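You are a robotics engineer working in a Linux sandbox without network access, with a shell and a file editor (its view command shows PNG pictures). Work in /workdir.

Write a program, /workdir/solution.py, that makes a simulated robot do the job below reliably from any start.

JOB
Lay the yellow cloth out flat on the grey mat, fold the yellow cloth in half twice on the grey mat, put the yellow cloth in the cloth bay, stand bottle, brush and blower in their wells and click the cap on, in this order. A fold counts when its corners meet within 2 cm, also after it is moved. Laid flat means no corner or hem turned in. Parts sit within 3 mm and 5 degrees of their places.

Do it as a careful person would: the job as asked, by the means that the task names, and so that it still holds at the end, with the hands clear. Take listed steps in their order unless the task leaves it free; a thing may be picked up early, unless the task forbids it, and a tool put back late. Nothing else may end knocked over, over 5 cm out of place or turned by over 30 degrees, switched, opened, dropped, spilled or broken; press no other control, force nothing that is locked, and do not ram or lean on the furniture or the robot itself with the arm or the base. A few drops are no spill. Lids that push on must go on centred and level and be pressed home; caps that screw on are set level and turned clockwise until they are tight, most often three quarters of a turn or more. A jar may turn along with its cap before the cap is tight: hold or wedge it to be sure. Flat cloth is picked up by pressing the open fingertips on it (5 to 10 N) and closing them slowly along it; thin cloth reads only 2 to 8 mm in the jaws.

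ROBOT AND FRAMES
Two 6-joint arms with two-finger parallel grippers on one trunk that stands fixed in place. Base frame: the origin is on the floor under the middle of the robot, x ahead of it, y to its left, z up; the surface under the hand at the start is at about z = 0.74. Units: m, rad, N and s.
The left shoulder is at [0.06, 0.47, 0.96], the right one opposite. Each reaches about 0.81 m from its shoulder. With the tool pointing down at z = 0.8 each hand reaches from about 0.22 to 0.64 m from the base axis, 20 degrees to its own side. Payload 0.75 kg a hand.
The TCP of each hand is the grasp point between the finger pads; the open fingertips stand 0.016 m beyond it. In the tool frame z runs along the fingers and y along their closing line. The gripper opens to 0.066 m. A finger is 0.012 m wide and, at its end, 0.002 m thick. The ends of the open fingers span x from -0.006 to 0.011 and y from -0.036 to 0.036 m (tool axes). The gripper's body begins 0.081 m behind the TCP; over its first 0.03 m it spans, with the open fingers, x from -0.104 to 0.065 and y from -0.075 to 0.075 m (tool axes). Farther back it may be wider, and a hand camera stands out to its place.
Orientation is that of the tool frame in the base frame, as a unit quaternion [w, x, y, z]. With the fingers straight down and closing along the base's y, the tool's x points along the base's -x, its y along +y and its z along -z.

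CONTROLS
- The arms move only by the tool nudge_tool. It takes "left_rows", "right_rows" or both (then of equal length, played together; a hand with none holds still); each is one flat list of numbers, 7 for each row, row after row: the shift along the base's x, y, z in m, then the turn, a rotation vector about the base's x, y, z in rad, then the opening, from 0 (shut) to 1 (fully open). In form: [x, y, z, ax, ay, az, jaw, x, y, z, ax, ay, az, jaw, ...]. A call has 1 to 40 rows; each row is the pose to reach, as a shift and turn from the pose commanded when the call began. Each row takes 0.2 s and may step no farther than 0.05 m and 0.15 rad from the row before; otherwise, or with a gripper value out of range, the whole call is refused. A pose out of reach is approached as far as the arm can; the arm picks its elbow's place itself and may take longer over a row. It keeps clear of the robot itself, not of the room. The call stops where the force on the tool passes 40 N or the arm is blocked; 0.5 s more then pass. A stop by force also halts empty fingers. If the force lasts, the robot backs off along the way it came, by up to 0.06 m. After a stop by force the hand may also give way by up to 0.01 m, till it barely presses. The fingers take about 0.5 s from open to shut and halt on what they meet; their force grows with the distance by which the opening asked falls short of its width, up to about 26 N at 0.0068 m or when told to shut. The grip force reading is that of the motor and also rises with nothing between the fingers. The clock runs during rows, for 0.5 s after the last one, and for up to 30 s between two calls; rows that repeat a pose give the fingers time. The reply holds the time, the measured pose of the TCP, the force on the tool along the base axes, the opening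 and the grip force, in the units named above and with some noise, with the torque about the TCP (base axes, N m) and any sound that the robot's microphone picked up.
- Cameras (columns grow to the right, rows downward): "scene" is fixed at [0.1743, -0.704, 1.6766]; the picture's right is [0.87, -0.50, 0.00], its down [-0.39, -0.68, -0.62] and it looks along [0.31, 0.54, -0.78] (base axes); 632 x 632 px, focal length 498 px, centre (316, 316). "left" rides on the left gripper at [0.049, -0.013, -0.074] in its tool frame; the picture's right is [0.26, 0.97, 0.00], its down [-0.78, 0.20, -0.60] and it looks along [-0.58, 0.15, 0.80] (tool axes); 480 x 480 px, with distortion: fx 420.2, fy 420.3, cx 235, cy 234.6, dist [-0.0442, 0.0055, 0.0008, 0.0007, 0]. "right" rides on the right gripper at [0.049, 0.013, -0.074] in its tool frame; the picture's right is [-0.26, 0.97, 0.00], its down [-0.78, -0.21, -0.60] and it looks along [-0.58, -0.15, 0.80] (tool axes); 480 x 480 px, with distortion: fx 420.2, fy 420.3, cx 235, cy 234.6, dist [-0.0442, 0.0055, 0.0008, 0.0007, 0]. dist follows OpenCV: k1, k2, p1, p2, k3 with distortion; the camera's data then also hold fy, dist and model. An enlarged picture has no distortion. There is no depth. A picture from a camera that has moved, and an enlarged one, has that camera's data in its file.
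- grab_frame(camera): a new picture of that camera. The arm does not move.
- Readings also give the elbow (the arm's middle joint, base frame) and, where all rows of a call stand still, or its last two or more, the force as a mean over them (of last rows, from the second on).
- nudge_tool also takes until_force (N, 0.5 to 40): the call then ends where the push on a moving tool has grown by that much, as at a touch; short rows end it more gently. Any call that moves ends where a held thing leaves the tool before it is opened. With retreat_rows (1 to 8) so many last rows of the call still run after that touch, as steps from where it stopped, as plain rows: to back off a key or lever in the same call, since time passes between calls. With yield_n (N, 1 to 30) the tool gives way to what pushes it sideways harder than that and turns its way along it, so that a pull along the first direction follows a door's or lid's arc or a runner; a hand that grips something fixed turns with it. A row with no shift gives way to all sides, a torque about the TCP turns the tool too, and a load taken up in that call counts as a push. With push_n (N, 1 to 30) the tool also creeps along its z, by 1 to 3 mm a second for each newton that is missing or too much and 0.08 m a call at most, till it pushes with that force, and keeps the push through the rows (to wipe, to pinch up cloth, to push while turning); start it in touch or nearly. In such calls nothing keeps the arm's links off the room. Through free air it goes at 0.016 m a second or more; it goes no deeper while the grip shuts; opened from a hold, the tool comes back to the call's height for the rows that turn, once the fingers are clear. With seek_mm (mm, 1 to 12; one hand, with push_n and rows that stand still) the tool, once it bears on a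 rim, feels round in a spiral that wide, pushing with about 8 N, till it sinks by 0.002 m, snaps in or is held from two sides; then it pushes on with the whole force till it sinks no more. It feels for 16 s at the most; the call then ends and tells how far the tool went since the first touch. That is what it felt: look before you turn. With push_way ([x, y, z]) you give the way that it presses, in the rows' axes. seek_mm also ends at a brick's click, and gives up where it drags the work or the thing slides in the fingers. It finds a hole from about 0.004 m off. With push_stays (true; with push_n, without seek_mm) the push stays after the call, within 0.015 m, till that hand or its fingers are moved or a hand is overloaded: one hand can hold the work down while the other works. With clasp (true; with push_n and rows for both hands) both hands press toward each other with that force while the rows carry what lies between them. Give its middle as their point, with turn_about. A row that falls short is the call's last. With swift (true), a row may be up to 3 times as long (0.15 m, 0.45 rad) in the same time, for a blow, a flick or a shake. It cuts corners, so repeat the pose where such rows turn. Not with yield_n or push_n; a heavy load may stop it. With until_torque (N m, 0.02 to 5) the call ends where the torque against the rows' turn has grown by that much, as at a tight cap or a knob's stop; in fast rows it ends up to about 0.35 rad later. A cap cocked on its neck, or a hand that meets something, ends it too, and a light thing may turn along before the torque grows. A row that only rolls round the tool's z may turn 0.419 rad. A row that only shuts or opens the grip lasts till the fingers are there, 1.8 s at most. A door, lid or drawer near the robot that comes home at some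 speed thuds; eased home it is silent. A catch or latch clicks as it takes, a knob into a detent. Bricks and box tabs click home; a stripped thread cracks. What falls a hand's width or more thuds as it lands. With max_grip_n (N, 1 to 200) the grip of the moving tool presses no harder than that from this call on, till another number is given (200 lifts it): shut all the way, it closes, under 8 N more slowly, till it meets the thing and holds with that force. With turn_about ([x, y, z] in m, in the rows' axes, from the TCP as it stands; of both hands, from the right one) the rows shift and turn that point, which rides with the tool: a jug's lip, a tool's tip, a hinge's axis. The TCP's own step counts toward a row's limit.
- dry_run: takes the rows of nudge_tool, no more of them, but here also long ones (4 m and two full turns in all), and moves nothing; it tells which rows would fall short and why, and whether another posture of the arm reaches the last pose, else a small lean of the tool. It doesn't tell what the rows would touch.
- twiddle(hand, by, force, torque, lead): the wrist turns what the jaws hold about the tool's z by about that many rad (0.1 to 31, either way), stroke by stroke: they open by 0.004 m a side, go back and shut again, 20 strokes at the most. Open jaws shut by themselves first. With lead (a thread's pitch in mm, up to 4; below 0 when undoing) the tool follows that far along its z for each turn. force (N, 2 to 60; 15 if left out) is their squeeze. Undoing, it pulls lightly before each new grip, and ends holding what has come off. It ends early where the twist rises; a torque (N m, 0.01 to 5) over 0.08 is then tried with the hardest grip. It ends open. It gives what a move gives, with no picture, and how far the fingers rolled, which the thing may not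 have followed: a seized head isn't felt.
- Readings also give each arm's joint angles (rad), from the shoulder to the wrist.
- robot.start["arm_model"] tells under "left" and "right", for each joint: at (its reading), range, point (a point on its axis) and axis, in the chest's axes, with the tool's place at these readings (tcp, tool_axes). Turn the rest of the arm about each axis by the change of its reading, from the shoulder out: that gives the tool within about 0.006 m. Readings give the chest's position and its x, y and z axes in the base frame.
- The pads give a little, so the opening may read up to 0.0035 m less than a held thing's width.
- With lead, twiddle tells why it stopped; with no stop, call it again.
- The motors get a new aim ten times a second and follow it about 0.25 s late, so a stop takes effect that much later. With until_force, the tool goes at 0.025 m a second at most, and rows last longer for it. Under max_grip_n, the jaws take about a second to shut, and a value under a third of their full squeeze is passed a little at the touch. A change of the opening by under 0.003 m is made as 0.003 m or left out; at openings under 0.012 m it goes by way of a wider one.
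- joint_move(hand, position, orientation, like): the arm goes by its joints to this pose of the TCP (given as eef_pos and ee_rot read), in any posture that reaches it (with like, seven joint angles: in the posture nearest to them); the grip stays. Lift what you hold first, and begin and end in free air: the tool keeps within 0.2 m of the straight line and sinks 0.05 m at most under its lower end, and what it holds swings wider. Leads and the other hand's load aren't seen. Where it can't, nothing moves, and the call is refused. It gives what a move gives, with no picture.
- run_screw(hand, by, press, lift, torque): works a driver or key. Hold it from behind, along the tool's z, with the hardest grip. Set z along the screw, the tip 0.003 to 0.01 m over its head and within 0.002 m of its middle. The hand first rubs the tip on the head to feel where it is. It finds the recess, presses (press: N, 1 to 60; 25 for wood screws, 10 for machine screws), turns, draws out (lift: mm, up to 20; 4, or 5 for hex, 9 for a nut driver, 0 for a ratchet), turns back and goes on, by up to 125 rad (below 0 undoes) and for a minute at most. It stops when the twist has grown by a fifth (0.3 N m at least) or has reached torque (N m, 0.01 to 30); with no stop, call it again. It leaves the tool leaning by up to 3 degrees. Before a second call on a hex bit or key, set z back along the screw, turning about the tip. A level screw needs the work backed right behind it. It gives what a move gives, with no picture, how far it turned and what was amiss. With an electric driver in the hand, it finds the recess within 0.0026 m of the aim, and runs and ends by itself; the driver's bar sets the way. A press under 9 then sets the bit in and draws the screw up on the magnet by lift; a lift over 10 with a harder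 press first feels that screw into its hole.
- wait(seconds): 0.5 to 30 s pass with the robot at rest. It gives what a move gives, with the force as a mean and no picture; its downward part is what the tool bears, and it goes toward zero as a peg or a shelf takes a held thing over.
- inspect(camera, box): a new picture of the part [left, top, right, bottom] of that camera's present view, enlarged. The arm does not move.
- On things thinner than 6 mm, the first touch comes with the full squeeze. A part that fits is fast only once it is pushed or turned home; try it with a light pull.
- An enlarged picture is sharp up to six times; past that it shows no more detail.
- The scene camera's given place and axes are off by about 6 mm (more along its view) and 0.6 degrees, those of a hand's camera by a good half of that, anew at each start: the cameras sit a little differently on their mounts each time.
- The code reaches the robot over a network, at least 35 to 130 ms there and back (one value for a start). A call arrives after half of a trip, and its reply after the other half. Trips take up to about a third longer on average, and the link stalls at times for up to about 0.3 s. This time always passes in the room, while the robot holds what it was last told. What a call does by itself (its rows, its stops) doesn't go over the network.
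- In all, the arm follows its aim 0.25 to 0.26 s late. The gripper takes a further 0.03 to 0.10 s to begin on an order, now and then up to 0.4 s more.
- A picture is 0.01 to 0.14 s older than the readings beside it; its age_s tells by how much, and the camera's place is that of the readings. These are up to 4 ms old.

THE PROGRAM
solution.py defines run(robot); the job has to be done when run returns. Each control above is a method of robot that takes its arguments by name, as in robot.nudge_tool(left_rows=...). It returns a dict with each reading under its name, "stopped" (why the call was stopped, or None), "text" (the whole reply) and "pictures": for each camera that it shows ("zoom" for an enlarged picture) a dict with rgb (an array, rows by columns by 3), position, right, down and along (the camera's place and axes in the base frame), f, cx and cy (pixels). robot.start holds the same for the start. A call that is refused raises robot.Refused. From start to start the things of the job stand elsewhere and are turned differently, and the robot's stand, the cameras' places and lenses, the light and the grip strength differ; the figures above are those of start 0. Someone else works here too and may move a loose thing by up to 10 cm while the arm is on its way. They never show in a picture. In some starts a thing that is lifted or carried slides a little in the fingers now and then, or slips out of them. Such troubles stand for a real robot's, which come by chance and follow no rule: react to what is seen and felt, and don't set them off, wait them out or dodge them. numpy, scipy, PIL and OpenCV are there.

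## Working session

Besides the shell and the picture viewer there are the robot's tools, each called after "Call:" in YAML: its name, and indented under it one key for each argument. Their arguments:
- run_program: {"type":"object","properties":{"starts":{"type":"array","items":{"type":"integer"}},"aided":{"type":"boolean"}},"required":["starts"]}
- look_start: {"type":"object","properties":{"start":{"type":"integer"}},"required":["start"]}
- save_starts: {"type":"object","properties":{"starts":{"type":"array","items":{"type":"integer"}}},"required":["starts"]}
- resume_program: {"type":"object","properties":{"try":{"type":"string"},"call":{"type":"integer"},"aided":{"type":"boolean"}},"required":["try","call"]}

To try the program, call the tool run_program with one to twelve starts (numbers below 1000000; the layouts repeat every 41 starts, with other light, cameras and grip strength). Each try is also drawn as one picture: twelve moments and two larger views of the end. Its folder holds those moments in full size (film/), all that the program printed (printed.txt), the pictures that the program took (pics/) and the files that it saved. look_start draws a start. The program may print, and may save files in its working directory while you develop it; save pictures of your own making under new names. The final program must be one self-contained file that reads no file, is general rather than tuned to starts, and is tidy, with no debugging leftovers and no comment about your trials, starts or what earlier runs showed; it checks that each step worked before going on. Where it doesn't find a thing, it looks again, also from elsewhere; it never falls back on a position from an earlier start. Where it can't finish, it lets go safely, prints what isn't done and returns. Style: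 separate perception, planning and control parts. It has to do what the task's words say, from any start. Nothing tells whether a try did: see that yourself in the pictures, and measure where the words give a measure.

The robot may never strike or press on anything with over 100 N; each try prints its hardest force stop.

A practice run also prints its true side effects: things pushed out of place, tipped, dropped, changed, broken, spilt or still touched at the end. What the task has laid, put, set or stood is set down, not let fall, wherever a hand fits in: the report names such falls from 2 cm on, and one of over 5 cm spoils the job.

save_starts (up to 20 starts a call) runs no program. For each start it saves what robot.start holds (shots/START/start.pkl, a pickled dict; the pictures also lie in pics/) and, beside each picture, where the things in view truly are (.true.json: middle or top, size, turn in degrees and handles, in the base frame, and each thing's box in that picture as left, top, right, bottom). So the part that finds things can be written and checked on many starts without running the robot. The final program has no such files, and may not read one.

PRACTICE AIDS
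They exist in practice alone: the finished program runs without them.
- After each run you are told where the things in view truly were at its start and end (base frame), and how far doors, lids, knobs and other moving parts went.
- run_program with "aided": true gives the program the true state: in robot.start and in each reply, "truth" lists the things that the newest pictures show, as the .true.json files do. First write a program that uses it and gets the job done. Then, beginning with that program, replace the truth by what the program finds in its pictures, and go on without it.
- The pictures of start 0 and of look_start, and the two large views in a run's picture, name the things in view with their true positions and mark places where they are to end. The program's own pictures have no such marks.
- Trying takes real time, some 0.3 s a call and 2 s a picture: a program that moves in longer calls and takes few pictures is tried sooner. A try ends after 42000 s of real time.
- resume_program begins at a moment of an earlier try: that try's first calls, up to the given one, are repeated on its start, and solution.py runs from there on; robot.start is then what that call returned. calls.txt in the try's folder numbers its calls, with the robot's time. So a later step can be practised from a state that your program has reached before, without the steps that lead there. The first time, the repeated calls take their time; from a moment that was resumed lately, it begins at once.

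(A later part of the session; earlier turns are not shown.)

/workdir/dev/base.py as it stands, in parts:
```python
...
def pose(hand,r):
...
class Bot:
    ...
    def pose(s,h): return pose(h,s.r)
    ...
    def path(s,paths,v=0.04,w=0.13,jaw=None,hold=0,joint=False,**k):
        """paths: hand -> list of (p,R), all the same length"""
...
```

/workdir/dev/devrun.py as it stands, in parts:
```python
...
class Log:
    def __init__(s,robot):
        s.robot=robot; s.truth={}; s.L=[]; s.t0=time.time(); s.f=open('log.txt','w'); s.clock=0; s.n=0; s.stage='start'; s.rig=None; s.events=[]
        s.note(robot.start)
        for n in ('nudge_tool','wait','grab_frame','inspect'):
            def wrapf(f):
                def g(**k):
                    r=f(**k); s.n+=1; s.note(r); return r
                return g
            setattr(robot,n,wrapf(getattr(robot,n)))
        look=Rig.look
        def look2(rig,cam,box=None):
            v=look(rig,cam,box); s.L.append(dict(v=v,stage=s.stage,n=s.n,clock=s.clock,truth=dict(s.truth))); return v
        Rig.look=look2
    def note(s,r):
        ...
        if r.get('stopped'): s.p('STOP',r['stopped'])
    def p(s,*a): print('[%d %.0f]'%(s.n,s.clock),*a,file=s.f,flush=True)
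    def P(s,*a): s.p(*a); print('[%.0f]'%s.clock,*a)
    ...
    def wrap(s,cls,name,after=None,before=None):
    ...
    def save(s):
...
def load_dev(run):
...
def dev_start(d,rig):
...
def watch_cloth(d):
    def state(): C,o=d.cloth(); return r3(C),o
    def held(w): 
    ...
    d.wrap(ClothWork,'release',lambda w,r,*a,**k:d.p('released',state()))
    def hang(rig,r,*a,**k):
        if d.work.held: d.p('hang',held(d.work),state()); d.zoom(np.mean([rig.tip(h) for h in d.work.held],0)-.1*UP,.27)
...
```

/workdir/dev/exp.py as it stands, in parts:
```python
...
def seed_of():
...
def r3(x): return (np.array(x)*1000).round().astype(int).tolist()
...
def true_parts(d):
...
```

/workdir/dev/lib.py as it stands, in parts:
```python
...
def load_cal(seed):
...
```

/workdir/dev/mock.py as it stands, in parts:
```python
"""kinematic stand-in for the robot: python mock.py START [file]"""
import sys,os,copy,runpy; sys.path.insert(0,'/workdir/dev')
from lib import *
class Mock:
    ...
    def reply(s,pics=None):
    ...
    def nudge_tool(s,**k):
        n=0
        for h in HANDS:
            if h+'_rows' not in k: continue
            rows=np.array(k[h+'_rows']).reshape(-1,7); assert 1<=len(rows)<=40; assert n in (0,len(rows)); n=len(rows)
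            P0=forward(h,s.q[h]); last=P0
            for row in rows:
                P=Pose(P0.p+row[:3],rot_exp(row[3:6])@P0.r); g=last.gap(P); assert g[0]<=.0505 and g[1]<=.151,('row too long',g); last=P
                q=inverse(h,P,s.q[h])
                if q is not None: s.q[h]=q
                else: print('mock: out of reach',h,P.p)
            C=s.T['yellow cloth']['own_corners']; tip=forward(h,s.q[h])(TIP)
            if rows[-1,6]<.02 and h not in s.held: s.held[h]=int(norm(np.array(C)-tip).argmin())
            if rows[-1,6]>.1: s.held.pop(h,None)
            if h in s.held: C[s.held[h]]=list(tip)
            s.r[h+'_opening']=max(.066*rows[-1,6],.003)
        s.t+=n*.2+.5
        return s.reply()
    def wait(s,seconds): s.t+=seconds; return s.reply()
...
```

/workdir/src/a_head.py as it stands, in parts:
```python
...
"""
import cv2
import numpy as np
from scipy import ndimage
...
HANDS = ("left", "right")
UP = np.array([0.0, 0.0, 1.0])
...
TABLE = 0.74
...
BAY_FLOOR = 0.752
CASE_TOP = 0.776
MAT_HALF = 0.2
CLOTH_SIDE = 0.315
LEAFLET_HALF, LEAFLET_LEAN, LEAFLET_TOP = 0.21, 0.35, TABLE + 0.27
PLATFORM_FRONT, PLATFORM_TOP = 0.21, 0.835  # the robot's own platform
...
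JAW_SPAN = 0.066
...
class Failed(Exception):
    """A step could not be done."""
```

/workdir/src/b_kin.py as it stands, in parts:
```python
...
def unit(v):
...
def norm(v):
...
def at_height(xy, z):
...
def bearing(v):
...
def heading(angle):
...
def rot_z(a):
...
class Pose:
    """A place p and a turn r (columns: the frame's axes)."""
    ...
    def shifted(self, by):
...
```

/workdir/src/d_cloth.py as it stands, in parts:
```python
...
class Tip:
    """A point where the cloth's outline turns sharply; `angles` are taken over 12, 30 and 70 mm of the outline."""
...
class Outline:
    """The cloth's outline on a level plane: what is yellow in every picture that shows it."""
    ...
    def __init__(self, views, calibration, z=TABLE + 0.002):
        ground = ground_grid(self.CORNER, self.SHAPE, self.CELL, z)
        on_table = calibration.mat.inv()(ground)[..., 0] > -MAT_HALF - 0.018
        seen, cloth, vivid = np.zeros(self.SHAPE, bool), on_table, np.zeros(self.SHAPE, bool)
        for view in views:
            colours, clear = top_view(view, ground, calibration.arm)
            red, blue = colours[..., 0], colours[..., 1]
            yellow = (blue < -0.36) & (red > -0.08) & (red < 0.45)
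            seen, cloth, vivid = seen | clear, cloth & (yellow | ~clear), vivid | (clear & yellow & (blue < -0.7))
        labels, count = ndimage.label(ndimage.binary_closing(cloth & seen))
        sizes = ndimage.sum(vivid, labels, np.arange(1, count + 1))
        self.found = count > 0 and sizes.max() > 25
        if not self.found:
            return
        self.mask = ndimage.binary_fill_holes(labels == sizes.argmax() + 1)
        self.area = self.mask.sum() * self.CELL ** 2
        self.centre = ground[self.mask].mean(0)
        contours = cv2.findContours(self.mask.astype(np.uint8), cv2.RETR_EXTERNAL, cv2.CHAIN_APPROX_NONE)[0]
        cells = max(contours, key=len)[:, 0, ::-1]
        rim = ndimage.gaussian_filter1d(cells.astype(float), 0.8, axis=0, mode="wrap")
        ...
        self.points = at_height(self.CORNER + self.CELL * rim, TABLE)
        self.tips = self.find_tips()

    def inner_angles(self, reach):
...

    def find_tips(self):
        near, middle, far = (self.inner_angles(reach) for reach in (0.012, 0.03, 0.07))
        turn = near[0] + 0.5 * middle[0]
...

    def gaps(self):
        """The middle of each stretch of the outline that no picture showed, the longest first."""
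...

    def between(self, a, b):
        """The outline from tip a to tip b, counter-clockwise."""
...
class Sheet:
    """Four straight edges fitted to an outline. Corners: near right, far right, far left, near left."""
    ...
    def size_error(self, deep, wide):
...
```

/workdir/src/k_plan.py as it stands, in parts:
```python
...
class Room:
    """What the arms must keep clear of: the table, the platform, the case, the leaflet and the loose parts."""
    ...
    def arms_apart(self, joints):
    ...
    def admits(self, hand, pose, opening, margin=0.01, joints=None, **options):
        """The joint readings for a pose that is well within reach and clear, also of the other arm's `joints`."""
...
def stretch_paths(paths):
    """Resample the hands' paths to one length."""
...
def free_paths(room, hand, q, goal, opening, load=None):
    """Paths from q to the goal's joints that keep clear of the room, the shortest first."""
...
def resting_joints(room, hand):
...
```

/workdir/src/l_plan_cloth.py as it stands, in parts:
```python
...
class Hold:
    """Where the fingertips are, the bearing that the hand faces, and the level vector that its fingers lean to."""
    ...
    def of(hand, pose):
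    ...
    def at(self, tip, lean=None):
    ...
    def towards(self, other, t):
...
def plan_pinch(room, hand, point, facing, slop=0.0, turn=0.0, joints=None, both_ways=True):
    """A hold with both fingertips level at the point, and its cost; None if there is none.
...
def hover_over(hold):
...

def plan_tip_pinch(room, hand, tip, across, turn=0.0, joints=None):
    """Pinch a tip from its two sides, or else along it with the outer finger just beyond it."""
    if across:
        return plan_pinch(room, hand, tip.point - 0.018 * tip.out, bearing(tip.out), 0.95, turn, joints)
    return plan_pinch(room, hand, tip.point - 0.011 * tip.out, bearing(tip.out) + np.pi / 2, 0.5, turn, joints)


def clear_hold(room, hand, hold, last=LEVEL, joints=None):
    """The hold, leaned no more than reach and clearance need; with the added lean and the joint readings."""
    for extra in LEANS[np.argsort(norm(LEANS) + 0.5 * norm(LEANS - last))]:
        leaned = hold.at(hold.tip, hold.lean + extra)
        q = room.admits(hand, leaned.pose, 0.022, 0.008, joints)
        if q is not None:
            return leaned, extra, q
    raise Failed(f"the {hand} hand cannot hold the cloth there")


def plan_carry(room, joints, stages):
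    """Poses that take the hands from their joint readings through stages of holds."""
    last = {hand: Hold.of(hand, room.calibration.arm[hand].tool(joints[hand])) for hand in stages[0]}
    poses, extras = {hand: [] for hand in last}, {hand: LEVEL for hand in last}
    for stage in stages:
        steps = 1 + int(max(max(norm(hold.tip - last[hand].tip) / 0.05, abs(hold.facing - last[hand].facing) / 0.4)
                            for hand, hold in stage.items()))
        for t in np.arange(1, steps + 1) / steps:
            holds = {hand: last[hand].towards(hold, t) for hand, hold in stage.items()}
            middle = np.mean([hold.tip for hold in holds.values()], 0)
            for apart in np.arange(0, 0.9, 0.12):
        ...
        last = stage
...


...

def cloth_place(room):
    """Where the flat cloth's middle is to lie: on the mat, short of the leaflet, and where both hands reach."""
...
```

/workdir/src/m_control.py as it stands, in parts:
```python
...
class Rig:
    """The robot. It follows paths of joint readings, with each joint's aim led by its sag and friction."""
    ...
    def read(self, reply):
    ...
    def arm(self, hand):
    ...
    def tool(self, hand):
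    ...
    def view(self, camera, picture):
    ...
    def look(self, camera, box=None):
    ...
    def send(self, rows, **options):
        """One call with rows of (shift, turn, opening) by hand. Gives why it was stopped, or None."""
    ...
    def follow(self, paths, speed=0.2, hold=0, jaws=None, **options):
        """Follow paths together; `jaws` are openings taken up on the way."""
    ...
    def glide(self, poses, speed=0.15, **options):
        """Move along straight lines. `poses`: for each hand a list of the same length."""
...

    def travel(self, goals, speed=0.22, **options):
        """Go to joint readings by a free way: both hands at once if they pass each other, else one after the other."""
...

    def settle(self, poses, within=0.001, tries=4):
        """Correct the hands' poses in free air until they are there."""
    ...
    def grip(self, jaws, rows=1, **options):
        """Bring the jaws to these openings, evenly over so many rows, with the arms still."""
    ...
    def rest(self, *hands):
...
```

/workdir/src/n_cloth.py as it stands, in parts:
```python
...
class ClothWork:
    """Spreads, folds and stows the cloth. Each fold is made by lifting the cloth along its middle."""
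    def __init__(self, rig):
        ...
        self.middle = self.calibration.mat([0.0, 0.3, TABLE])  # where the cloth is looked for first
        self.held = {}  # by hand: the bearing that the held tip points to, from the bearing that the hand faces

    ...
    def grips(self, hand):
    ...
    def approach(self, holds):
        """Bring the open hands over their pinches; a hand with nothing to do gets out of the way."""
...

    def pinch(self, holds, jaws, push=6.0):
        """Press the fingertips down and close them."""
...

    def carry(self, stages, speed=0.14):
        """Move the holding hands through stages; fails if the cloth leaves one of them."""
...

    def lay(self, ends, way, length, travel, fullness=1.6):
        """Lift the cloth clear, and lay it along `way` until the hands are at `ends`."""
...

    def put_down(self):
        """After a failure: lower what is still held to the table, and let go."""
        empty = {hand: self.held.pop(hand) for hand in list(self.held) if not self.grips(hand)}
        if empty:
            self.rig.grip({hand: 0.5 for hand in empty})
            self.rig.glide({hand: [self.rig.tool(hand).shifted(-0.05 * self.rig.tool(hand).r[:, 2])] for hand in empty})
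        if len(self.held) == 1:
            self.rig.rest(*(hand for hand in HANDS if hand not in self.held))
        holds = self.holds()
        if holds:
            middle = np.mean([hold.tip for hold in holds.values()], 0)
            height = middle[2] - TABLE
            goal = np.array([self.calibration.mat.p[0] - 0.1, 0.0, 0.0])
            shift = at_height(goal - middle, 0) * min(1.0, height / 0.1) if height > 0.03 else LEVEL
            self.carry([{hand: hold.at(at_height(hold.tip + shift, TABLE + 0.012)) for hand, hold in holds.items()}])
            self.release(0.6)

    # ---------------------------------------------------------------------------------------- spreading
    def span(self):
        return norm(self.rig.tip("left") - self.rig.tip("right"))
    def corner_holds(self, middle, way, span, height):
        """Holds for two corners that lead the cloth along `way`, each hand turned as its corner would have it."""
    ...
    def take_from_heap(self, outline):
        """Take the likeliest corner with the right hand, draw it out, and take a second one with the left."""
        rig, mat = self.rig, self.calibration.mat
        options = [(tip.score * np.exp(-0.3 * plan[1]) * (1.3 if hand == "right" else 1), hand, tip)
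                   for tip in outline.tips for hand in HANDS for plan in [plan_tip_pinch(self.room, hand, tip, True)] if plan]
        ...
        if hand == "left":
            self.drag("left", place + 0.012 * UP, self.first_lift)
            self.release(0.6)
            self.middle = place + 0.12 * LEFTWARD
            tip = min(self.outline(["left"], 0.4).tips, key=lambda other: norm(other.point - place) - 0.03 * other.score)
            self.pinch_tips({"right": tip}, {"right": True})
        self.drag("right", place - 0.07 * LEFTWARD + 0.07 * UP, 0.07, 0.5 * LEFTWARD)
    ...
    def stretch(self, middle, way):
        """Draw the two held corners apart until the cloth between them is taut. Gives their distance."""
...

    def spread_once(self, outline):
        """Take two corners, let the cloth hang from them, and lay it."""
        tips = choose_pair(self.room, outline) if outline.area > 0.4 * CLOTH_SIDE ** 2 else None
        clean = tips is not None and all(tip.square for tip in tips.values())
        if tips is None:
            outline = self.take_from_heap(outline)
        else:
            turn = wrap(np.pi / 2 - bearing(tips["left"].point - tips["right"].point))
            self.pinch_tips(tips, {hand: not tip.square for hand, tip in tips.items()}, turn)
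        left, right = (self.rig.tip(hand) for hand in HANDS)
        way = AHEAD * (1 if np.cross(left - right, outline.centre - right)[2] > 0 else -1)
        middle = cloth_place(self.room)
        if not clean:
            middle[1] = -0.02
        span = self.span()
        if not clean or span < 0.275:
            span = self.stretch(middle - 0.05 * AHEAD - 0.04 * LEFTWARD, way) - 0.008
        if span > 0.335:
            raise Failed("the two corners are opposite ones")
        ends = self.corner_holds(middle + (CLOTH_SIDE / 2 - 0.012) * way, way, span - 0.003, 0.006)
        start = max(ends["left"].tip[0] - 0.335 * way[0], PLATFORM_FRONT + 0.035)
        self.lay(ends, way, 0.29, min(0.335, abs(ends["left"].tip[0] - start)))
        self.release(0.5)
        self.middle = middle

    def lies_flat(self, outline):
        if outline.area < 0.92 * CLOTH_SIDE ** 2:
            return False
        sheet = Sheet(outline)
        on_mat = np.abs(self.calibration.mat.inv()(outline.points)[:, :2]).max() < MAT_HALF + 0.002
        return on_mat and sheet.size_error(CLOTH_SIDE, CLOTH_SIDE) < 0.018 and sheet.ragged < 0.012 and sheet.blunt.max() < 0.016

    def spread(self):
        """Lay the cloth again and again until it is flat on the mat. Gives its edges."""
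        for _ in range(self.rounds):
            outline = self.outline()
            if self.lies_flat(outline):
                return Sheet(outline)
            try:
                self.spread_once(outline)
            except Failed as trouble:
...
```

View /tmp/a.png

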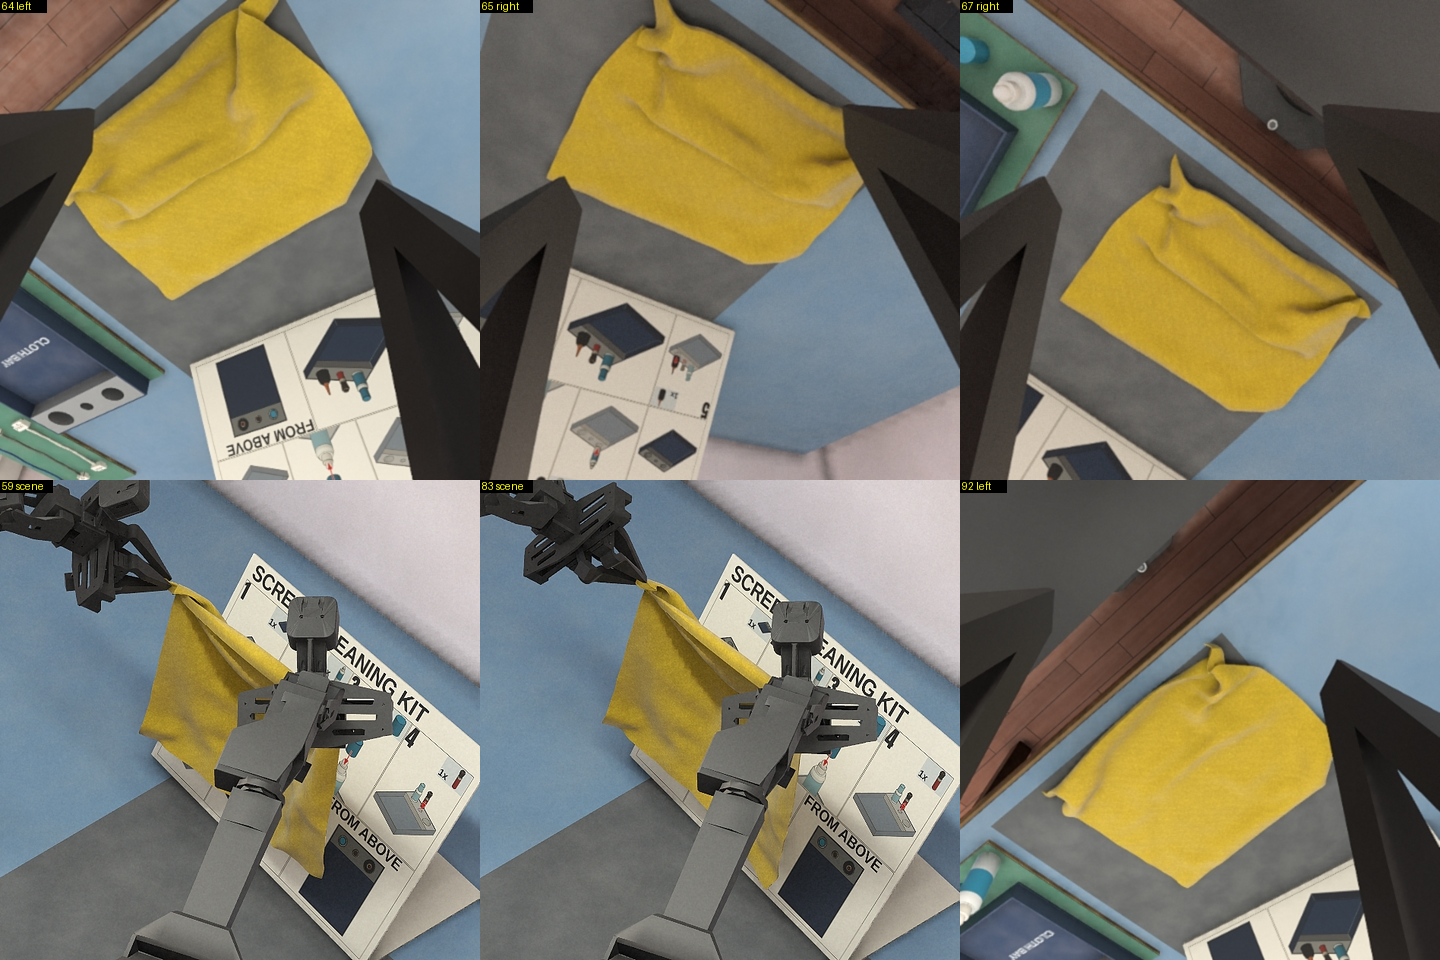

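```bash
cd /workdir; python - <<'E'
import re
s=open('src/l_plan_cloth.py').read()
a=s.index('def plan_tip_pinch'); b=s.index('def clear_hold')
s=s[:a]+'''def plan_tip_pinch(room, hand, tip, across, turn=0.0, joints=None):
    """Pinch a tip from its two sides, or else along it with the outer finger just beyond it."""
    if across:
        return plan_pinch(room, hand, tip.point - 0.018 * tip.out, bearing(tip.out), 0.95, turn, joints)
    return plan_pinch(room, hand, tip.point - 0.011 * tip.out, bearing(tip.out) + np.pi / 2, 0.5, turn, joints)


def plan_fold_pinches(room, points, turn, flips=(0, np.pi)):
    """Holds at two points that close across the line between them, leaned apart as far as the arms need."""
    inward = {hand: SIDE[hand] * unit(points["left"] - points["right"]) for hand in HANDS}
    options = {hand: [] for hand in HANDS}
    for hand, point in points.items():
        home = bearing(point - SHOULDER[hand])
        for roll in (wrap(bearing(inward[hand]) + flip - home) for flip in flips):
            twist = 0.12 * (abs(roll) + abs(roll + turn)) + 2 * max(0, abs(roll) - 2.4, abs(roll + turn) - 2.2)
            for lean in np.arange(-0.2, 0.95, 0.1):
                hold = Hold(point, home + roll, lean * inward[hand])
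                ends = [room.admits(hand, pose, 0.04, 0.008) for pose in (hold.pose, hover_over(hold))]
                if all(q is not None for q in ends):
                    options[hand].append((twist + abs(lean) + lean ** 2, hold, ends[0]))
    for left, right in sorted(product(*options.values()), key=lambda pair: pair[0][0] + pair[1][0]):
        if room.arms_apart({"left": left[2], "right": right[2]}) >= ARM_GAP + 0.015:
            return {"left": left[1], "right": right[1]}
    raise Failed("the cloth is out of reach")


'''+s[b:]
a=s.index('def plan_carry'); b=s.index('def cloth_place')
s=s[:a]+'''def blend(first, last, t):
    """Holds on the way between two stages; two hands swing round their middle."""
    holds = {hand: first[hand].towards(hold, t) for hand, hold in last.items()}
    if len(holds) == 1:
        return holds
    a, b, now = (at_height(stage["left"].tip - stage["right"].tip, 0) for stage in (first, last, holds))
    line = heading(bearing(a) + t * wrap(bearing(b) - bearing(a))) * ((1 - t) * norm(a) + t * norm(b))
    return {hand: hold.at(hold.tip - SIDE[hand] * (line - now) / 2) for hand, hold in holds.items()}


def plan_carry(room, joints, stages):
    """Poses that take the hands from their joint readings through stages of holds."""
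    last = {hand: Hold.of(hand, room.calibration.arm[hand].tool(joints[hand])) for hand in stages[0]}
    poses, extras = {hand: [] for hand in last}, {hand: LEVEL for hand in last}
    for stage in stages:
        steps = 1 + int(max(max(norm(hold.tip - last[hand].tip) / 0.04, abs(hold.facing - last[hand].facing) / 0.25)
                            for hand, hold in stage.items()))
        for t in np.arange(1, steps + 1) / steps:
            holds = blend(last, stage, t)
            middle = np.mean([hold.tip for hold in holds.values()], 0)
            for apart in np.arange(0, 0.9, 0.12):
                found = {hand: clear_hold(room, hand, hold.at(hold.tip, hold.lean + apart * unit(at_height(middle - hold.tip, 0))),
                                          extras[hand], joints if len(holds) == 1 else None) for hand, hold in holds.items()}
                if len(holds) == 1 or room.arms_apart({hand: found[hand][2] for hand in HANDS}) >= ARM_GAP:
                    break
            for hand, (hold, extras[hand], _) in found.items():
                poses[hand].append(hold.pose)
        last = stage
    return poses


def lay_stages(ends, way, length, travel, trail, fullness=1.6):
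    """Stages that lay cloth, hanging `length` below the fingertips, along `way` and keep it taut meanwhile.

    Towards the end the fingers lean back at the cloth by `trail`."""
    angles = np.linspace(0, np.pi / 2, 9)
    curve = [(0.0, 1 + 0.03 / length)] + [(0.06 + 0.94 * np.sin(a) ** (2 / fullness), abs(np.cos(a)) ** (2 / fullness)) for a in angles]
    return [{hand: end.at(end.tip - travel * (1 - along) * way + high * length * UP, end.lean - trail * max(0, 1 - high) * way)
             for hand, end in ends.items()} for along, high in curve]


def edge_turn(tips):
    """The turn that brings the edge between the hands' tips across the robot."""
    return wrap(np.pi / 2 - bearing(tips["left"].point - tips["right"].point))


def freshness(tip, worn):
    """Corners that were just held are pleated, and better left to hang."""
    return 1.0 if all(norm(tip.point - point) > 0.05 for point in worn) else 0.55 if tip.square else 0.35


def edge_candidates(outline, worn):
    """Pairs of tips, each with how likely they end one edge of the cloth and are good to hold."""
    pairs = []
    for a, b in permutations(outline.tips, 2):
        edge, span = outline.between(a, b), norm(b.point - a.point)
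        if (0.23 if outline.area < 0.45 * CLOTH_SIDE ** 2 else 0.17) < span < 0.345 and len(edge) * outline.CELL < 1.5 * span:
            bulge = np.abs((edge - a.point) @ np.cross(unit(b.point - a.point), UP)).max()
            ends = np.prod([tip.score * (1 + 0.3 * tip.square) * freshness(tip, worn) for tip in (a, b)])
            pairs.append((ends * np.clip((span - 0.05) / 0.24, 0, 1) * np.exp(-(bulge / 0.055) ** 2), a, b))
    return [pair for pair in pairs if pair[0] > 0.07]


def apex_candidates(outline, ends):
    """With two opposite corners lying at `ends`: each of them with the point that lies farthest off their line."""
    offsets = (outline.points - ends[0]) @ np.cross(unit(ends[1] - ends[0]), UP)
    ends = [outline.tip_near(end) for end in ends]
    apexes = [outline.tip_near(outline.points[k]) for k in (offsets.argmin(), offsets.argmax())]
    return [(abs(offsets[apex.index]) * (0.5 + apex.score), apex, end) for apex in apexes for end in ends]


def choose_pair(room, candidates):
    """The best of the pairs of tips that the hands can take, by hand; or None."""
    best = (0.0, None)
    for quality, a, b in sorted(candidates, key=lambda pair: -pair[0]):
        for tips in ({"left": a, "right": b}, {"left": b, "right": a}):
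            turn = edge_turn(tips)
            if abs(turn) < 2.0 and quality > best[0]:
                plans = [plan_tip_pinch(room, hand, tip, not tip.square, turn) for hand, tip in tips.items()]
                if None not in plans and room.arms_apart({hand: room.calibration.arm[hand].joints(plan[0].pose)
                                                          for hand, plan in zip(tips, plans)}) > ARM_GAP:
                    value = quality * np.exp(-0.12 * (abs(turn) + plans[0][1] + plans[1][1]))
                    best = max(best, (value, tips), key=lambda option: option[0])
    return best[1]


def plan_drawing(room, outline, sheet):
    """Holds for the open fingertips on the near hem, and for each the stroke that draws out what the cloth lacks."""
    holds, strokes = {}, {}
    near = outline.points[(outline.points - sheet.centre) @ sheet.ahead < 0]
    for hand, far_corner in (("left", sheet.corners[2]), ("right", sheet.corners[1])):
        inward = SIDE[hand] * sheet.across
        along, depth = (near - far_corner) @ inward, (far_corner - near) @ sheet.ahead
        first, second = (depth[np.argsort(np.abs(along - inset))[:3]].max() for inset in (0.016, 0.082))
        point = far_corner + 0.049 * inward - ((first + second) / 2 - 0.008) * sheet.ahead
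        slant = np.clip(SIDE[hand] * (second - first) / JAW_SPAN, -0.3, 0.3)
        plan = plan_pinch(room, hand, point, bearing(sheet.ahead) + slant, both_ways=False)
        if plan is None:
            raise Failed("the hem is out of reach")
        room_left = room.calibration.mat.inv()(point)[0] + MAT_HALF - 0.006
        holds[hand] = plan[0]
        strokes[hand] = -np.clip(CLOTH_SIDE + 0.012 - min(first, second), 0, room_left) * sheet.ahead - 0.004 * inward
    return holds, strokes


'''+s[b:]
open('src/l_plan_cloth.py','w').write(s)

s=open('src/a_head.py').read()
s=s.replace("import cv2\n","from itertools import permutations, product\n\nimport cv2\n")
open('src/a_head.py','w').write(s)

s=open('src/d_cloth.py').read()
s=s.replace('''        self.tips = self.find_tips()
''','''        self.angles = [self.inner_angles(reach) for reach in (0.012, 0.03, 0.07)]
        self.tips = self.find_tips()
''')
a=s.index('    def find_tips'); b=s.index('    def gaps')
s=s[:a]+'''    def tip_at(self, index):
        _, back, on = self.angles[1]
        return Tip(index, self.points[index], -unit(back[index] + on[index]), [angles[0][index] for angles in self.angles])

    def find_tips(self):
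        near, middle, _ = (angles[0] for angles in self.angles)
        turn = near + 0.5 * middle
        clear = ndimage.minimum_filter1d(self.known, 7, mode="wrap")
        peaks = (turn == ndimage.minimum_filter1d(turn, 17, mode="wrap")) & (near < 2.55) & (middle < 2.6) & clear
        return [self.tip_at(index) for index in np.flatnonzero(peaks)]

    def tip_near(self, point):
        """The best tip near a point, or else the nearest place on the outline."""
        near = [tip for tip in self.tips if norm(tip.point - at_height(point, TABLE)) < 0.04]
        return max(near, key=lambda tip: tip.score) if near else self.tip_at(norm(self.points - point).argmin())

'''+s[b:]
open('src/d_cloth.py','w').write(s)

s=open('src/m_control.py').read()
a=s.index('    def travel'); b=s.index('    def settle')
s=s[:a]+'''    def route(self, goals):
        """Stages of paths to the goals: both hands at once if they pass each other, else one after the other."""
        choices = [tee(free_paths(self.room, hand, self.joints[hand], goal, self.opening[hand], self.load[hand]), 1)[0]
                   for hand, goal in goals.items()]
        least = min(0.02, self.room.arms_apart(self.joints) - 0.003, self.room.arms_apart({**self.joints, **goals}) - 0.003)
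        for count in (1, None):
            for paths in product(*(islice(copy(choice), count) for choice in choices)):
                paths = dict(zip(goals, paths))
                for groups in ([list(goals)], [[hand] for hand in goals], [[hand] for hand in reversed(goals)]):
                    joints, stages, gap = dict(self.joints), [], np.inf
                    for group in groups:
                        stages.append(stretch_paths({hand: paths[hand] for hand in group}))
                        for step in zip(*stages[-1].values()):
                            joints.update(zip(group, step))
                            gap = min(gap, self.room.arms_apart(joints))
                    if gap >= least:
                        return stages
        return None

    def travel(self, goals, speed=0.22, jaws=None, **options):
        """Go to joint readings by a free way, if need be by way of the resting poses."""
        if not goals:
            return
        stages = self.route(goals)
        for hand in goals:
            detour = None if stages else self.route({hand: resting_joints(self.room, hand)})
            if detour:
                self.follow(detour[0], speed)
                stages = self.route(goals)
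        if not stages:
            raise Failed("the arms have no free way")
        for stage in stages:
            if self.follow(stage, speed, jaws={hand: jaw for hand, jaw in (jaws or {}).items() if hand in stage}, **options):
                raise Failed("an arm was stopped on its way: " + self.reply["stopped"])

'''+s[b:]
open('src/m_control.py','w').write(s)
s=open('src/a_head.py').read()
s=s.replace("from itertools import permutations, product\n","from copy import copy\nfrom itertools import islice, permutations, product, tee\n")
open('src/a_head.py','w').write(s)

s=open('src/n_cloth.py').read()
a=s.index('    def pinch(self'); b=s.index('    def carry')
s=s[:a]+'''    def touch(self, holds, jaws, push):
        """From the hover, set the fingertips down and press."""
        rig = self.rig
        rig.glide({hand: [hold.pose.shifted(0.016 * UP)] for hand, hold in holds.items()}, 0.08, jaws=jaws)
        rig.settle({hand: hold.pose.shifted(0.013 * UP) for hand, hold in holds.items()}, 0.002, 2)
        rig.glide({hand: [hold.pose.shifted(0.002 * UP)] for hand, hold in holds.items()}, 0.05)
        rig.grip(jaws, 3, push_n=push, push_way=[0, 0, -1])

    def pinch(self, holds, jaws, push=6.0):
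        """Press the fingertips down and close them."""
        rig = self.rig
        self.touch(holds, jaws, push)
        for _ in range(2):
            closing = {hand: [(1e-4 * (k % 2) * UP, LEVEL, max(0, rig.jaw[hand] * (3 - k) / 4)) for k in range(6)] for hand in holds}
            if not rig.send(closing):
                break
        self.held.update({hand: 0.0 for hand in holds})
        if not all(self.grips(hand) for hand in holds):
            raise Failed("a pinch came up empty")

    def pinch_tips(self, tips, across, turn=0.0, hem=False):
        """Pinch tips of the cloth, after a close look at each."""
        rig = self.rig
        joints = rig.joints if self.held else None
        plans = {hand: plan_tip_pinch(self.room, hand, tip, across[hand], turn, joints) for hand, tip in tips.items()}
        if hem:
            line = unit(tips["left"].point - tips["right"].point)
            other = {hand: plan_pinch(self.room, hand, tip.point + 0.011 * SIDE[hand] * line - 0.007 * unit(tip.out - (tip.out @ line) * line),
                                      bearing(line) - np.pi / 2, 0.16, turn) for hand, tip in tips.items()}
            self.v["hem"] = None not in other.values()
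            plans = other if self.v["hem"] else plans
        if None in plans.values():
            raise Failed("a corner is out of reach")
        holds = {hand: plan[0] for hand, plan in plans.items()}
        self.approach(holds)
        for hand, tip in tips.items():
            close = Outline([rig.look(hand)], self.calibration)
            near = [other for other in (close.tips if close.found else []) if norm(other.point - tip.point) < 0.025]
            if near:
                shift = min(near, key=lambda other: norm(other.point - tip.point) - 0.01 * other.score).point - tip.point
                moved = holds[hand].at(holds[hand].tip + shift)
                holds[hand] = moved if rig.arm(hand).joints(moved.pose) is not None else holds[hand]
            elif not close.found or norm(close.points - tip.point).min() > 0.035:
                raise Failed("the corner is no longer there")
        self.pinch(holds, {hand: 0.7 if across[hand] else 0.47 for hand in holds})
        self.held.update({hand: bearing(tip.out) - holds[hand].facing for hand, tip in tips.items()})

'''+s[b:]
a=s.index('    def lay(self'); b=s.index('    def put_down')
s=s[:a]+'''    def lay(self, ends, way, length, travel, trail, fullness=1.6, speed=0.11):
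        """Lift the cloth clear, and lay it along `way` until the hands are at `ends`."""
        stages = lay_stages(ends, way, length, travel, trail, fullness)
        rising = blend(self.holds(), stages[0], 0.15)
        self.carry([{hand: hold.at(at_height(hold.tip, stages[0][hand].tip[2])) for hand, hold in rising.items()}, stages[0]])
        self.rig.wait(0.8)
        self.carry(stages[1:], speed)

    def release(self, jaw, away=None):
        """Open the holding hands, each moving `away` meanwhile, and draw them back along their fingers."""
        rig, hands = self.rig, list(self.held)
        self.held = {}
        if away:
            rig.glide({hand: [rig.tool(hand).shifted(away[hand])] for hand in hands}, 0.03, jaws={hand: jaw for hand in hands})
        else:
            rig.grip({hand: jaw for hand in hands}, 2)
        self.withdraw(hands)

    def withdraw(self, hands):
        self.rig.glide({hand: [self.rig.tool(hand).shifted(-0.055 * self.rig.tool(hand).r[:, 2])] for hand in hands}, 0.08)

'''+s[b:]
a=s.index('    def put_down'); b=s.index('    # ---------------------------------------------------------------------------------------- spreading')
s=s[:a]+'''    def put_down(self):
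        """After a failure: lower what is still held to the table, and let go."""
        empty = {hand: self.held.pop(hand) for hand in list(self.held) if not self.grips(hand)}
        if empty:
            self.rig.grip({hand: 0.5 for hand in empty})
            self.withdraw(empty)
        if len(self.held) == 1:
            self.rig.rest(*(hand for hand in HANDS if hand not in self.held))
        holds = self.holds()
        if holds:
            middle = np.mean([hold.tip for hold in holds.values()], 0)
            height = middle[2] - TABLE
            goal = np.array([self.calibration.mat.p[0] - 0.08, 0.0 if len(holds) == 2 else -0.1 * SIDE[next(iter(holds))], 0.0])
            shift = at_height(goal - middle, 0) * min(1.0, height / 0.1) if height > 0.03 else LEVEL
            self.carry([{hand: hold.at(at_height(hold.tip + shift, TABLE + 0.012)) for hand, hold in holds.items()}])
            self.worn = [self.rig.tip(hand) for hand in holds]
            self.release(0.6)

'''+s[b:]
s=s.replace('''tip.score * np.exp(-0.3 * plan[1]) * (1.3 if hand == "right" else 1), hand, tip)''','''tip.score * freshness(tip, self.worn) * np.exp(-0.3 * plan[1]) * (1.3 if hand == "right" else 1), hand, tip)''')
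s=s.replace('''self.first_lift)''','''0.1)''')
s=s.replace('''tip = min(self.outline(["left"], 0.4).tips, key=lambda other: norm(other.point - place) - 0.03 * other.score)
            self.pinch_tips({"right": tip}, {"right": True})''','''outline = self.outline(["left"], 0.4)
            self.worn = [place - 0.02 * LEFTWARD]
            if choose_pair(self.room, edge_candidates(outline, self.worn)):
                return None
            self.pinch_tips({"right": outline.tip_near(self.worn[0])}, {"right": True})''')
a=s.index('    def spread_once'); 
s=s[:a]+'''    def spread_once(self, outline):
        """Take two corners, let the cloth hang from them, and lay it. Tells whether it was laid towards the robot."""
        v = self.v = self.vary()
        opposite, self.opposite = self.opposite, False
        tips = choose_pair(self.room, apex_candidates(outline, self.worn) if opposite else edge_candidates(outline, self.worn))
        square = tips is not None and all(tip.square for tip in tips.values())
        if tips is None:
            outline = self.take_from_heap(outline)
            if outline is None:
                return False
        else:
            left, right = (tips[hand].point for hand in HANDS)
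            v["hem"] = v["hem"] and square and np.cross(left - right, outline.centre - right)[2] < 0
            self.pinch_tips(tips, {hand: not tip.square for hand, tip in tips.items()}, edge_turn(tips), v["hem"])
        left, right = (self.rig.tip(hand) for hand in HANDS)
        way = AHEAD * (1 if np.cross(left - right, outline.centre - right)[2] > 0 else -1)
        middle, span = cloth_place(self.room), self.span()
        v.update(square=square, span0=span)
        if outline.area > 0.6 * CLOTH_SIDE ** 2:
            span = 0.305 - sum(0.009 if tips and tips[hand].square else 0.022 for hand in HANDS)
        else:
            span = self.stretch(np.array([middle[0], -0.02, 0]), way) - 0.008
            if span > 0.33:
                self.carry([self.corner_holds(np.array([middle[0], -0.02, 0]) + 0.04 * way, way, span, 0.012)])
                self.worn, self.opposite = [self.rig.tip(hand) - 0.015 * SIDE[hand] * LEFTWARD for hand in HANDS], True
                self.release(0.6)
                return False
        v["flip"] = v["flip"] and square and way[0] > 0
        if v["flip"]:
            way, self.held = -way, {hand: out + np.pi for hand, out in self.held.items()}
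        if way[0] > 0 or outline.area < 0.6 * CLOTH_SIDE ** 2:
            middle[1] = (middle[1] - 0.02) / 2
        v.update(way=way[0], span=span)
        ends = self.corner_holds(middle + (CLOTH_SIDE / 2 - 0.022) * way, way, span - v["slack"], 0.006)
        start = max(ends["left"].tip[0] - 0.325 * way[0], PLATFORM_FRONT + 0.035)
        self.lay(ends, way, 0.285, abs(ends["left"].tip[0] - start), v["trail"], speed=v["speed"])
        self.worn = [end.tip + 0.01 * unit(way - SIDE[hand] * LEFTWARD) for hand, end in ends.items()]
        self.release(0.5, {hand: 0.013 * (-SIDE[hand] * LEFTWARD if v["hem"] else unit(way - SIDE[hand] * LEFTWARD)) for hand in HANDS} if v["outward"] else None)
        self.middle = middle
        return way[0] < 0

    def draw_out(self, outline):
        """Press the fingertips on the near hem and draw the pleats out of it."""
        rig = self.rig
        holds, strokes = plan_drawing(self.room, outline, Sheet(outline))
        self.approach(holds)
        self.touch(holds, {hand: 1.0 for hand in HANDS}, 6.0)
        rig.glide({hand: [rig.tool(hand).shifted(strokes[hand])] for hand in HANDS}, 0.03, push_n=6.0, push_way=[0, 0, -1])
        self.withdraw(HANDS)
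        self.worn = [point + strokes[hand] for hand, point in zip(HANDS, self.worn)]

    def lies_flat(self, outline):
        if outline.area < 0.94 * CLOTH_SIDE ** 2:
            return False
        sheet = Sheet(outline)
        on_mat = np.abs(self.calibration.mat.inv()(outline.points)[:, :2]).max() < MAT_HALF + 0.002
        return on_mat and sheet.size_error(CLOTH_SIDE, CLOTH_SIDE) < 0.014 and sheet.ragged < 0.009 and sheet.blunt.max() < 0.011

    def only_pleated(self, outline):
        """Whether the far half of the cloth lies well."""
        if outline.area < 0.68 * CLOTH_SIDE ** 2:
            return False
        sheet = Sheet(outline)
        return sheet.sides[1] > CLOTH_SIDE - 0.02 and sheet.blunt[1:3].max() < 0.013

    def spread(self):
        """Lay the cloth again and again until it is flat on the mat. Gives its edges."""
        drawings = 0
        for _ in range(self.rounds):
            outline = self.outline()
            if self.lies_flat(outline):
                return Sheet(outline)
            try:
                if drawings and self.only_pleated(outline):
                    drawings -= 1
                    self.draw_out(outline)
                else:
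                    drawings = 0
                    drawings = 1 * self.spread_once(outline)
            except Failed as trouble:
                print("spreading:", trouble)
                self.put_down()
        raise Failed("the cloth does not lie flat")

    # ------------------------------------------------------------------------------------------ folding
    def fold(self, points, crease, way, turn, v):
        """Pinch the cloth at two points of its middle line, lift it, turn it, and lay both halves along `way`."""
        holds = plan_fold_pinches(self.room, points, turn, v["flips"])
        self.approach(holds)
        self.pinch(holds, {hand: v["jaw"] for hand in HANDS}, v["push"])
        line = points["left"] - points["right"]
        turn += wrap(np.pi / 2 - bearing(line))
        half = rot_z(turn) @ unit(line) * (self.span() + v["wider"]) / 2
        ends = {hand: Hold(at_height(crease - SIDE[hand] * half, TABLE + 0.008), hold.facing + turn, v["keep"] * rot_z(turn) @ hold.lean)
                for hand, hold in holds.items()}
        self.lay(ends, way, 0.14, v["travel"], v["trail"], 1.8)
        self.release(0.2, {hand: 0.004 * way for hand in HANDS})
        self.middle = at_height(crease - 0.065 * way, TABLE)

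    def fold_first(self, sheet):
        """Fold along the line between the middles of the left and right edges; the strip then points at the robot."""
        v, mat = self.v1, self.calibration.mat
        near_right, far_right, far_left, near_left = sheet.corners
        edges = {"left": (near_left + far_left) / 2, "right": (near_right + far_right) / 2}
        points = {hand: edge + SIDE[hand] * v["inset"] * sheet.across + v["lead"] * sheet.ahead for hand, edge in edges.items()}
        self.fold(points, np.array([mat.p[0] - 0.035, -0.135, 0]), -LEFTWARD, np.pi / 2, v)

    def fold_second(self, strip):
        """Fold the strip along the line between the middles of its long edges."""
        v, mat = self.v2, self.calibration.mat
        near_right, far_right, far_left, near_left = strip.corners
        edges = {"left": (near_left + far_left) / 2, "right": (near_right + far_right) / 2}
        points = {hand: edge + SIDE[hand] * v["inset"] * strip.across + v["lead"] * strip.ahead for hand, edge in edges.items()}
        self.fold(points, np.array([self.calibration.case.p[0] - 0.068, min(-0.08, mat.p[1] + 0.06), 0]), -AHEAD, 0.0, v)

    def stow(self, square):
        """Pinch the folded cloth at its right edge, and draw it over the case's wall into the bay."""
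        v, case = self.v3, self.calibration.case
        edge = (square.corners[0] + square.corners[1]) / 2
        plan = plan_pinch(self.room, "right", edge + (0.004 + v["jaw"] * JAW_SPAN / 2) * square.across, bearing(square.ahead), both_ways=False)
        if plan is None:
            raise Failed("the cloth is out of reach")
        hold = plan[0]
        self.approach({"right": hold})
        self.pinch({"right": hold}, {"right": v["jaw"]}, 8.0)
        facing = hold.facing + wrap(bearing(case.r[:, 1]) - bearing(square.across))
        end = Hold(case([0.0, -0.064, BAY_FLOOR + 0.012]), facing)
        if v["low"]:
            top = CASE_TOP + v["low"]
            self.carry([{"right": hold.at(hold.tip - 0.02 * square.across + 0.03 * UP)}] + [{"right": end.at(case([0, y, z]), lean * case.r[:, 1])} for y, z, lean in (
                (0.15, top, 0.3), (0.06, top, 0.3), (0.0, CASE_TOP + 0.035, 0.4), (-0.045, CASE_TOP + 0.005, 0.4), (-0.064, BAY_FLOOR + 0.012, 0.3))], 0.08)
        else:
            self.carry([{"right": hold.at(hold.tip + 0.02 * square.across + 0.07 * UP)}, {"right": hold.at(hold.tip + 0.06 * square.across + 0.17 * UP)}])
            self.lay({"right": end}, -case.r[:, 1], 0.14, 0.16, 0.4, 1.8)
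        self.release(0.25)
        self.middle = case([0, 0, TABLE])
'''
s=s.replace('''        self.held = {}  # by hand''','''        self.worn, self.opposite = [], False  # where corners were last let go, and whether they were opposite ones
        self.held = {}  # by hand''')
open('src/n_cloth.py','w').write(s)

s=open('dev/devrun.py').read()
s=s.replace("r=f(**k); s.n+=1; s.note(r); return r","r=f(**k); s.n+=1; s.note(r); s.trace(k,r); return r")
s=s.replace("    def p(s,*a)","""    def trace(s,k,r):
        if 'left_wrist_force' in r: print(s.n,'%.1f'%s.clock,{a:(len(b)//7 if a.endswith('rows') else b) for a,b in k.items()},*[(h[0],r3(r[h+'_eef_pos']),[round(x) for x in r[h+'_wrist_force']],r[h+'_opening']) for h in HANDS],r.get('stopped') or '',file=s.g,flush=True)
    def p(s,*a)""")
s=s.replace("s.clock=0; s.n=0;","s.g=open('trace.txt','w'); s.clock=0; s.n=0;")
s=s.replace("def p(s,*a): print('[%d %.0f]'%(s.n,s.clock),*a,file=s.f,flush=True)","def p(s,*a): print('[%d %.0f]'%(s.n,s.clock),' '.join(map(str,a)).replace('np.float64','').replace('np.True_','True').replace('np.False_','False'),file=s.f,flush=True)")
s=s.replace("    def hang(rig","""    def laid(w,r,*a,**k): d.p('variant',{a:round(float(b),3) for a,b in w.v.items()}); d.events.append(dict(kind='lay',n=d.n,v=dict(w.v)))
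    d.wrap(ClothWork,'spread_once',laid)
    d.wrap(ClothWork,'draw_out',lambda w,r,*a,**k:(d.p('drawn',state()),d.events.append(dict(kind='draw',n=d.n))))
    def hang(rig""")
s+='''
def dev_resume(d,rig,run):
    """take the calibration of an earlier try"""
    d.rig=rig
    if isinstance(run,int): cal=load_cal(run); d.bay=cal.bay; pic=pickle.load(open(f'/workdir/dev/cal_{run}.pkl','rb'))[4]; lf=None
    else: D=load_dev(run); cal=D['cal']; d.bay=D['bay']; lf=Pose(*D['leaflet']); pic=pickle.load(open(f'/workdir/shots/{int(run.split("start")[1])}/start.pkl','rb'))['pictures']['scene']
    rig.calibration=cal; rig.room=Room(cal); d.scene=rig.view('scene',pic)
    for h in HANDS:
        if d.robot.start[h+'_grasp_force']>5: rig.jaw[h]=0.
    if lf is not None: rig.room.leaflet,rig.room.leaflet_half=lf,LEAFLET_HALF+.02
    rig.look('scene'); true_parts(d)
'''
open('dev/devrun.py','w').write(s)
E
sed -n 94,104p dev/exp.py
cat > /tmp/smoke.py <<'E'
import sys; sys.path.insert(0,'/workdir/dev')
from devrun import *
def run(robot):
    d=Log(robot); rig=Rig(robot); seed=seed_of(); rng=np.random.default_rng(seed)
    dev_start(d,rig); robot.rig=rig; w=d.work=ClothWork(rig); watch_cloth(d)
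    w.rounds=2; w.vary=lambda: dict(hem=rng.random()<.5,flip=rng.random()<.5,slack=.003,trail=.5,speed=.24,outward=True)
    w.v1=dict(flips=(0,np.pi),jaw=.5,push=6,wider=0,keep=0,travel=.175,trail=.45,inset=.011,lead=0)
    w.v2=dict(flips=[(0,),(np.pi,)][seed%2],jaw=.5,push=8,wider=0,keep=1,travel=.175,trail=.45,inset=.013,lead=0); w.v3=dict(jaw=.5,low=[0,.06][seed%2])
    def rect(c,a,b): robot.T['yellow cloth']['own_corners']=[list(c+[sx*a/2,sy*b/2,0]) for sx,sy in ((1,1),(1,-1),(-1,-1),(-1,1))]
    try: w.spread()
    except Failed as e: print('spread',e)
    c=cloth_place(rig.room); rect(c,.315,.315); w.middle=c
    o=w.outline(); w.spread_once(o); rect(c+[.01,0,0],.295,.315); o=w.outline(); w.draw_out(o); rect(c,.315,.315)
    sheet=w.spread()
    carry=w.carry
    def c2(st,*a):
        P=plan_carry(rig.room,rig.joints,st); print('   ',d.stage,{h[0]:(round(max(norm(Hold.of(h,p).lean) for p in P[h]),2),Hold.of(h,P[h][-1]).lean[:2].round(2).tolist(),round(Hold.of(h,P[h][-1]).facing,1)) for h in P}.__repr__().replace('np.float64','')); carry(st,*a)
    w.carry=c2
    d.stage='f1'; w.fold_first(sheet); rect(w.middle,.315,.15); o=w.outline(distance=.38)
    d.stage='f2'; w.fold_second(Sheet(o)); rect(w.middle,.15,.15); o=w.outline(distance=.3)
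    d.stage='st'; w.stow(Sheet(o)); rect(w.middle,.15,.15); o=w.outline(['right'],.3,BAY_FLOOR+.004); print('ok'); d.save()
E
cd dev; (python mock.py 2,3,7,13 /tmp/smoke.py > /tmp/o1 &  python mock.py 16,37,32,11 /tmp/smoke.py > /tmp/o2; wait); cat /tmp/o1 /tmp/o2
```

```text
            c=abs(s)*2+abs(t-.1)
            if best is None or c<best[0]: best=(c,R,round(facing+s,2),t,s)
    return best
def pinch2(d,G,jaw=.6,n=6,look=False,rows=8):
    rig=d.rig
    rig.travel({h:rig.arm(h).joints(at_tip(g+.06*UP,R)) for h,(g,R) in G.items()},jaws={h:jaw for h in G})
    rig.glide({h:[at_tip(g+.003*UP,R)] for h,(g,R) in G.items()},.08)
    rig.grip({h:jaw for h in G},3,push_n=n,push_way=[0,0,-1]); d.p('push',[((rig.tip(h)-g)*1000).round() for h,(g,R) in G.items()],[rig.force[h][2] for h in G])
    if look: [d.look(h,'pressed') for h in G]
    rig.send({h:[(np.array([0,0,1e-4*(k%2)]),np.zeros(3),max(0,jaw*(1-(k+1)/rows))) for k in range(rows+2)] for h in G}); d.p('shut',[(rig.opening[h],rig.reply[h+'_grasp_force'],rig.force[h][2]) for h in G])
    if look: [d.look(h,'shut') for h in G]
== start 2
[('smoke.py', 5), ('devrun.py', 68), ('m_control.py', 155), ('m_control.py', 110), ('m_control.py', 93), ('m_control.py', 101), ('devrun.py', 12), ('mock.py', 33), ('mock.py', 12)] AttributeError("'function' object has no attribute 'deepcopy'")
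sim 2 calls 0
== start 3
[('smoke.py', 5), ('devrun.py', 68), ('m_control.py', 155), ('m_control.py', 110), ('m_control.py', 93), ('m_control.py', 101), ('devrun.py', 12), ('mock.py', 33), ('mock.py', 12)] AttributeError("'function' object has no attribute 'deepcopy'")
sim 2 calls 0
== start 7
[('smoke.py', 5), ('devrun.py', 68), ('m_control.py', 155), ('m_control.py', 110), ('m_control.py', 93), ('m_control.py', 101), ('devrun.py', 12), ('mock.py', 33), ('mock.py', 12)] AttributeError("'function' object has no attribute 'deepcopy'")
sim 2 calls 0
== start 13
[('smoke.py', 5), ('devrun.py', 68), ('m_control.py', 155), ('m_control.py', 110), ('m_control.py', 93), ('m_control.py', 101), ('devrun.py', 12), ('mock.py', 33), ('mock.py', 12)] AttributeError("'function' object has no attribute 'deepcopy'")
sim 2 calls 0
== start 16
[('smoke.py', 5), ('devrun.py', 68), ('m_control.py', 155), ('m_control.py', 110), ('m_control.py', 93), ('m_control.py', 101), ('devrun.py', 12), ('mock.py', 33), ('mock.py', 12)] AttributeError("'function' object has no attribute 'deepcopy'")
sim 2 calls 0
== start 37
[('smoke.py', 5), ('devrun.py', 68), ('m_control.py', 155), ('m_control.py', 110), ('m_control.py', 93), ('m_control.py', 101), ('devrun.py', 12), ('mock.py', 33), ('mock.py', 12)] AttributeError("'function' object has no attribute 'deepcopy'")
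sim 2 calls 0
== start 32
[('smoke.py', 5), ('devrun.py', 68), ('m_control.py', 155), ('m_control.py', 110), ('m_control.py', 93), ('m_control.py', 101), ('devrun.py', 12), ('mock.py', 33), ('mock.py', 12)] AttributeError("'function' object has no attribute 'deepcopy'")
sim 2 calls 0
== start 11
[('smoke.py', 5), ('devrun.py', 68), ('m_control.py', 155), ('m_control.py', 110), ('m_control.py', 93), ('m_control.py', 101), ('devrun.py', 12), ('mock.py', 33), ('mock.py', 12)] AttributeError("'function' object has no attribute 'deepcopy'")
sim 2 calls 0
```

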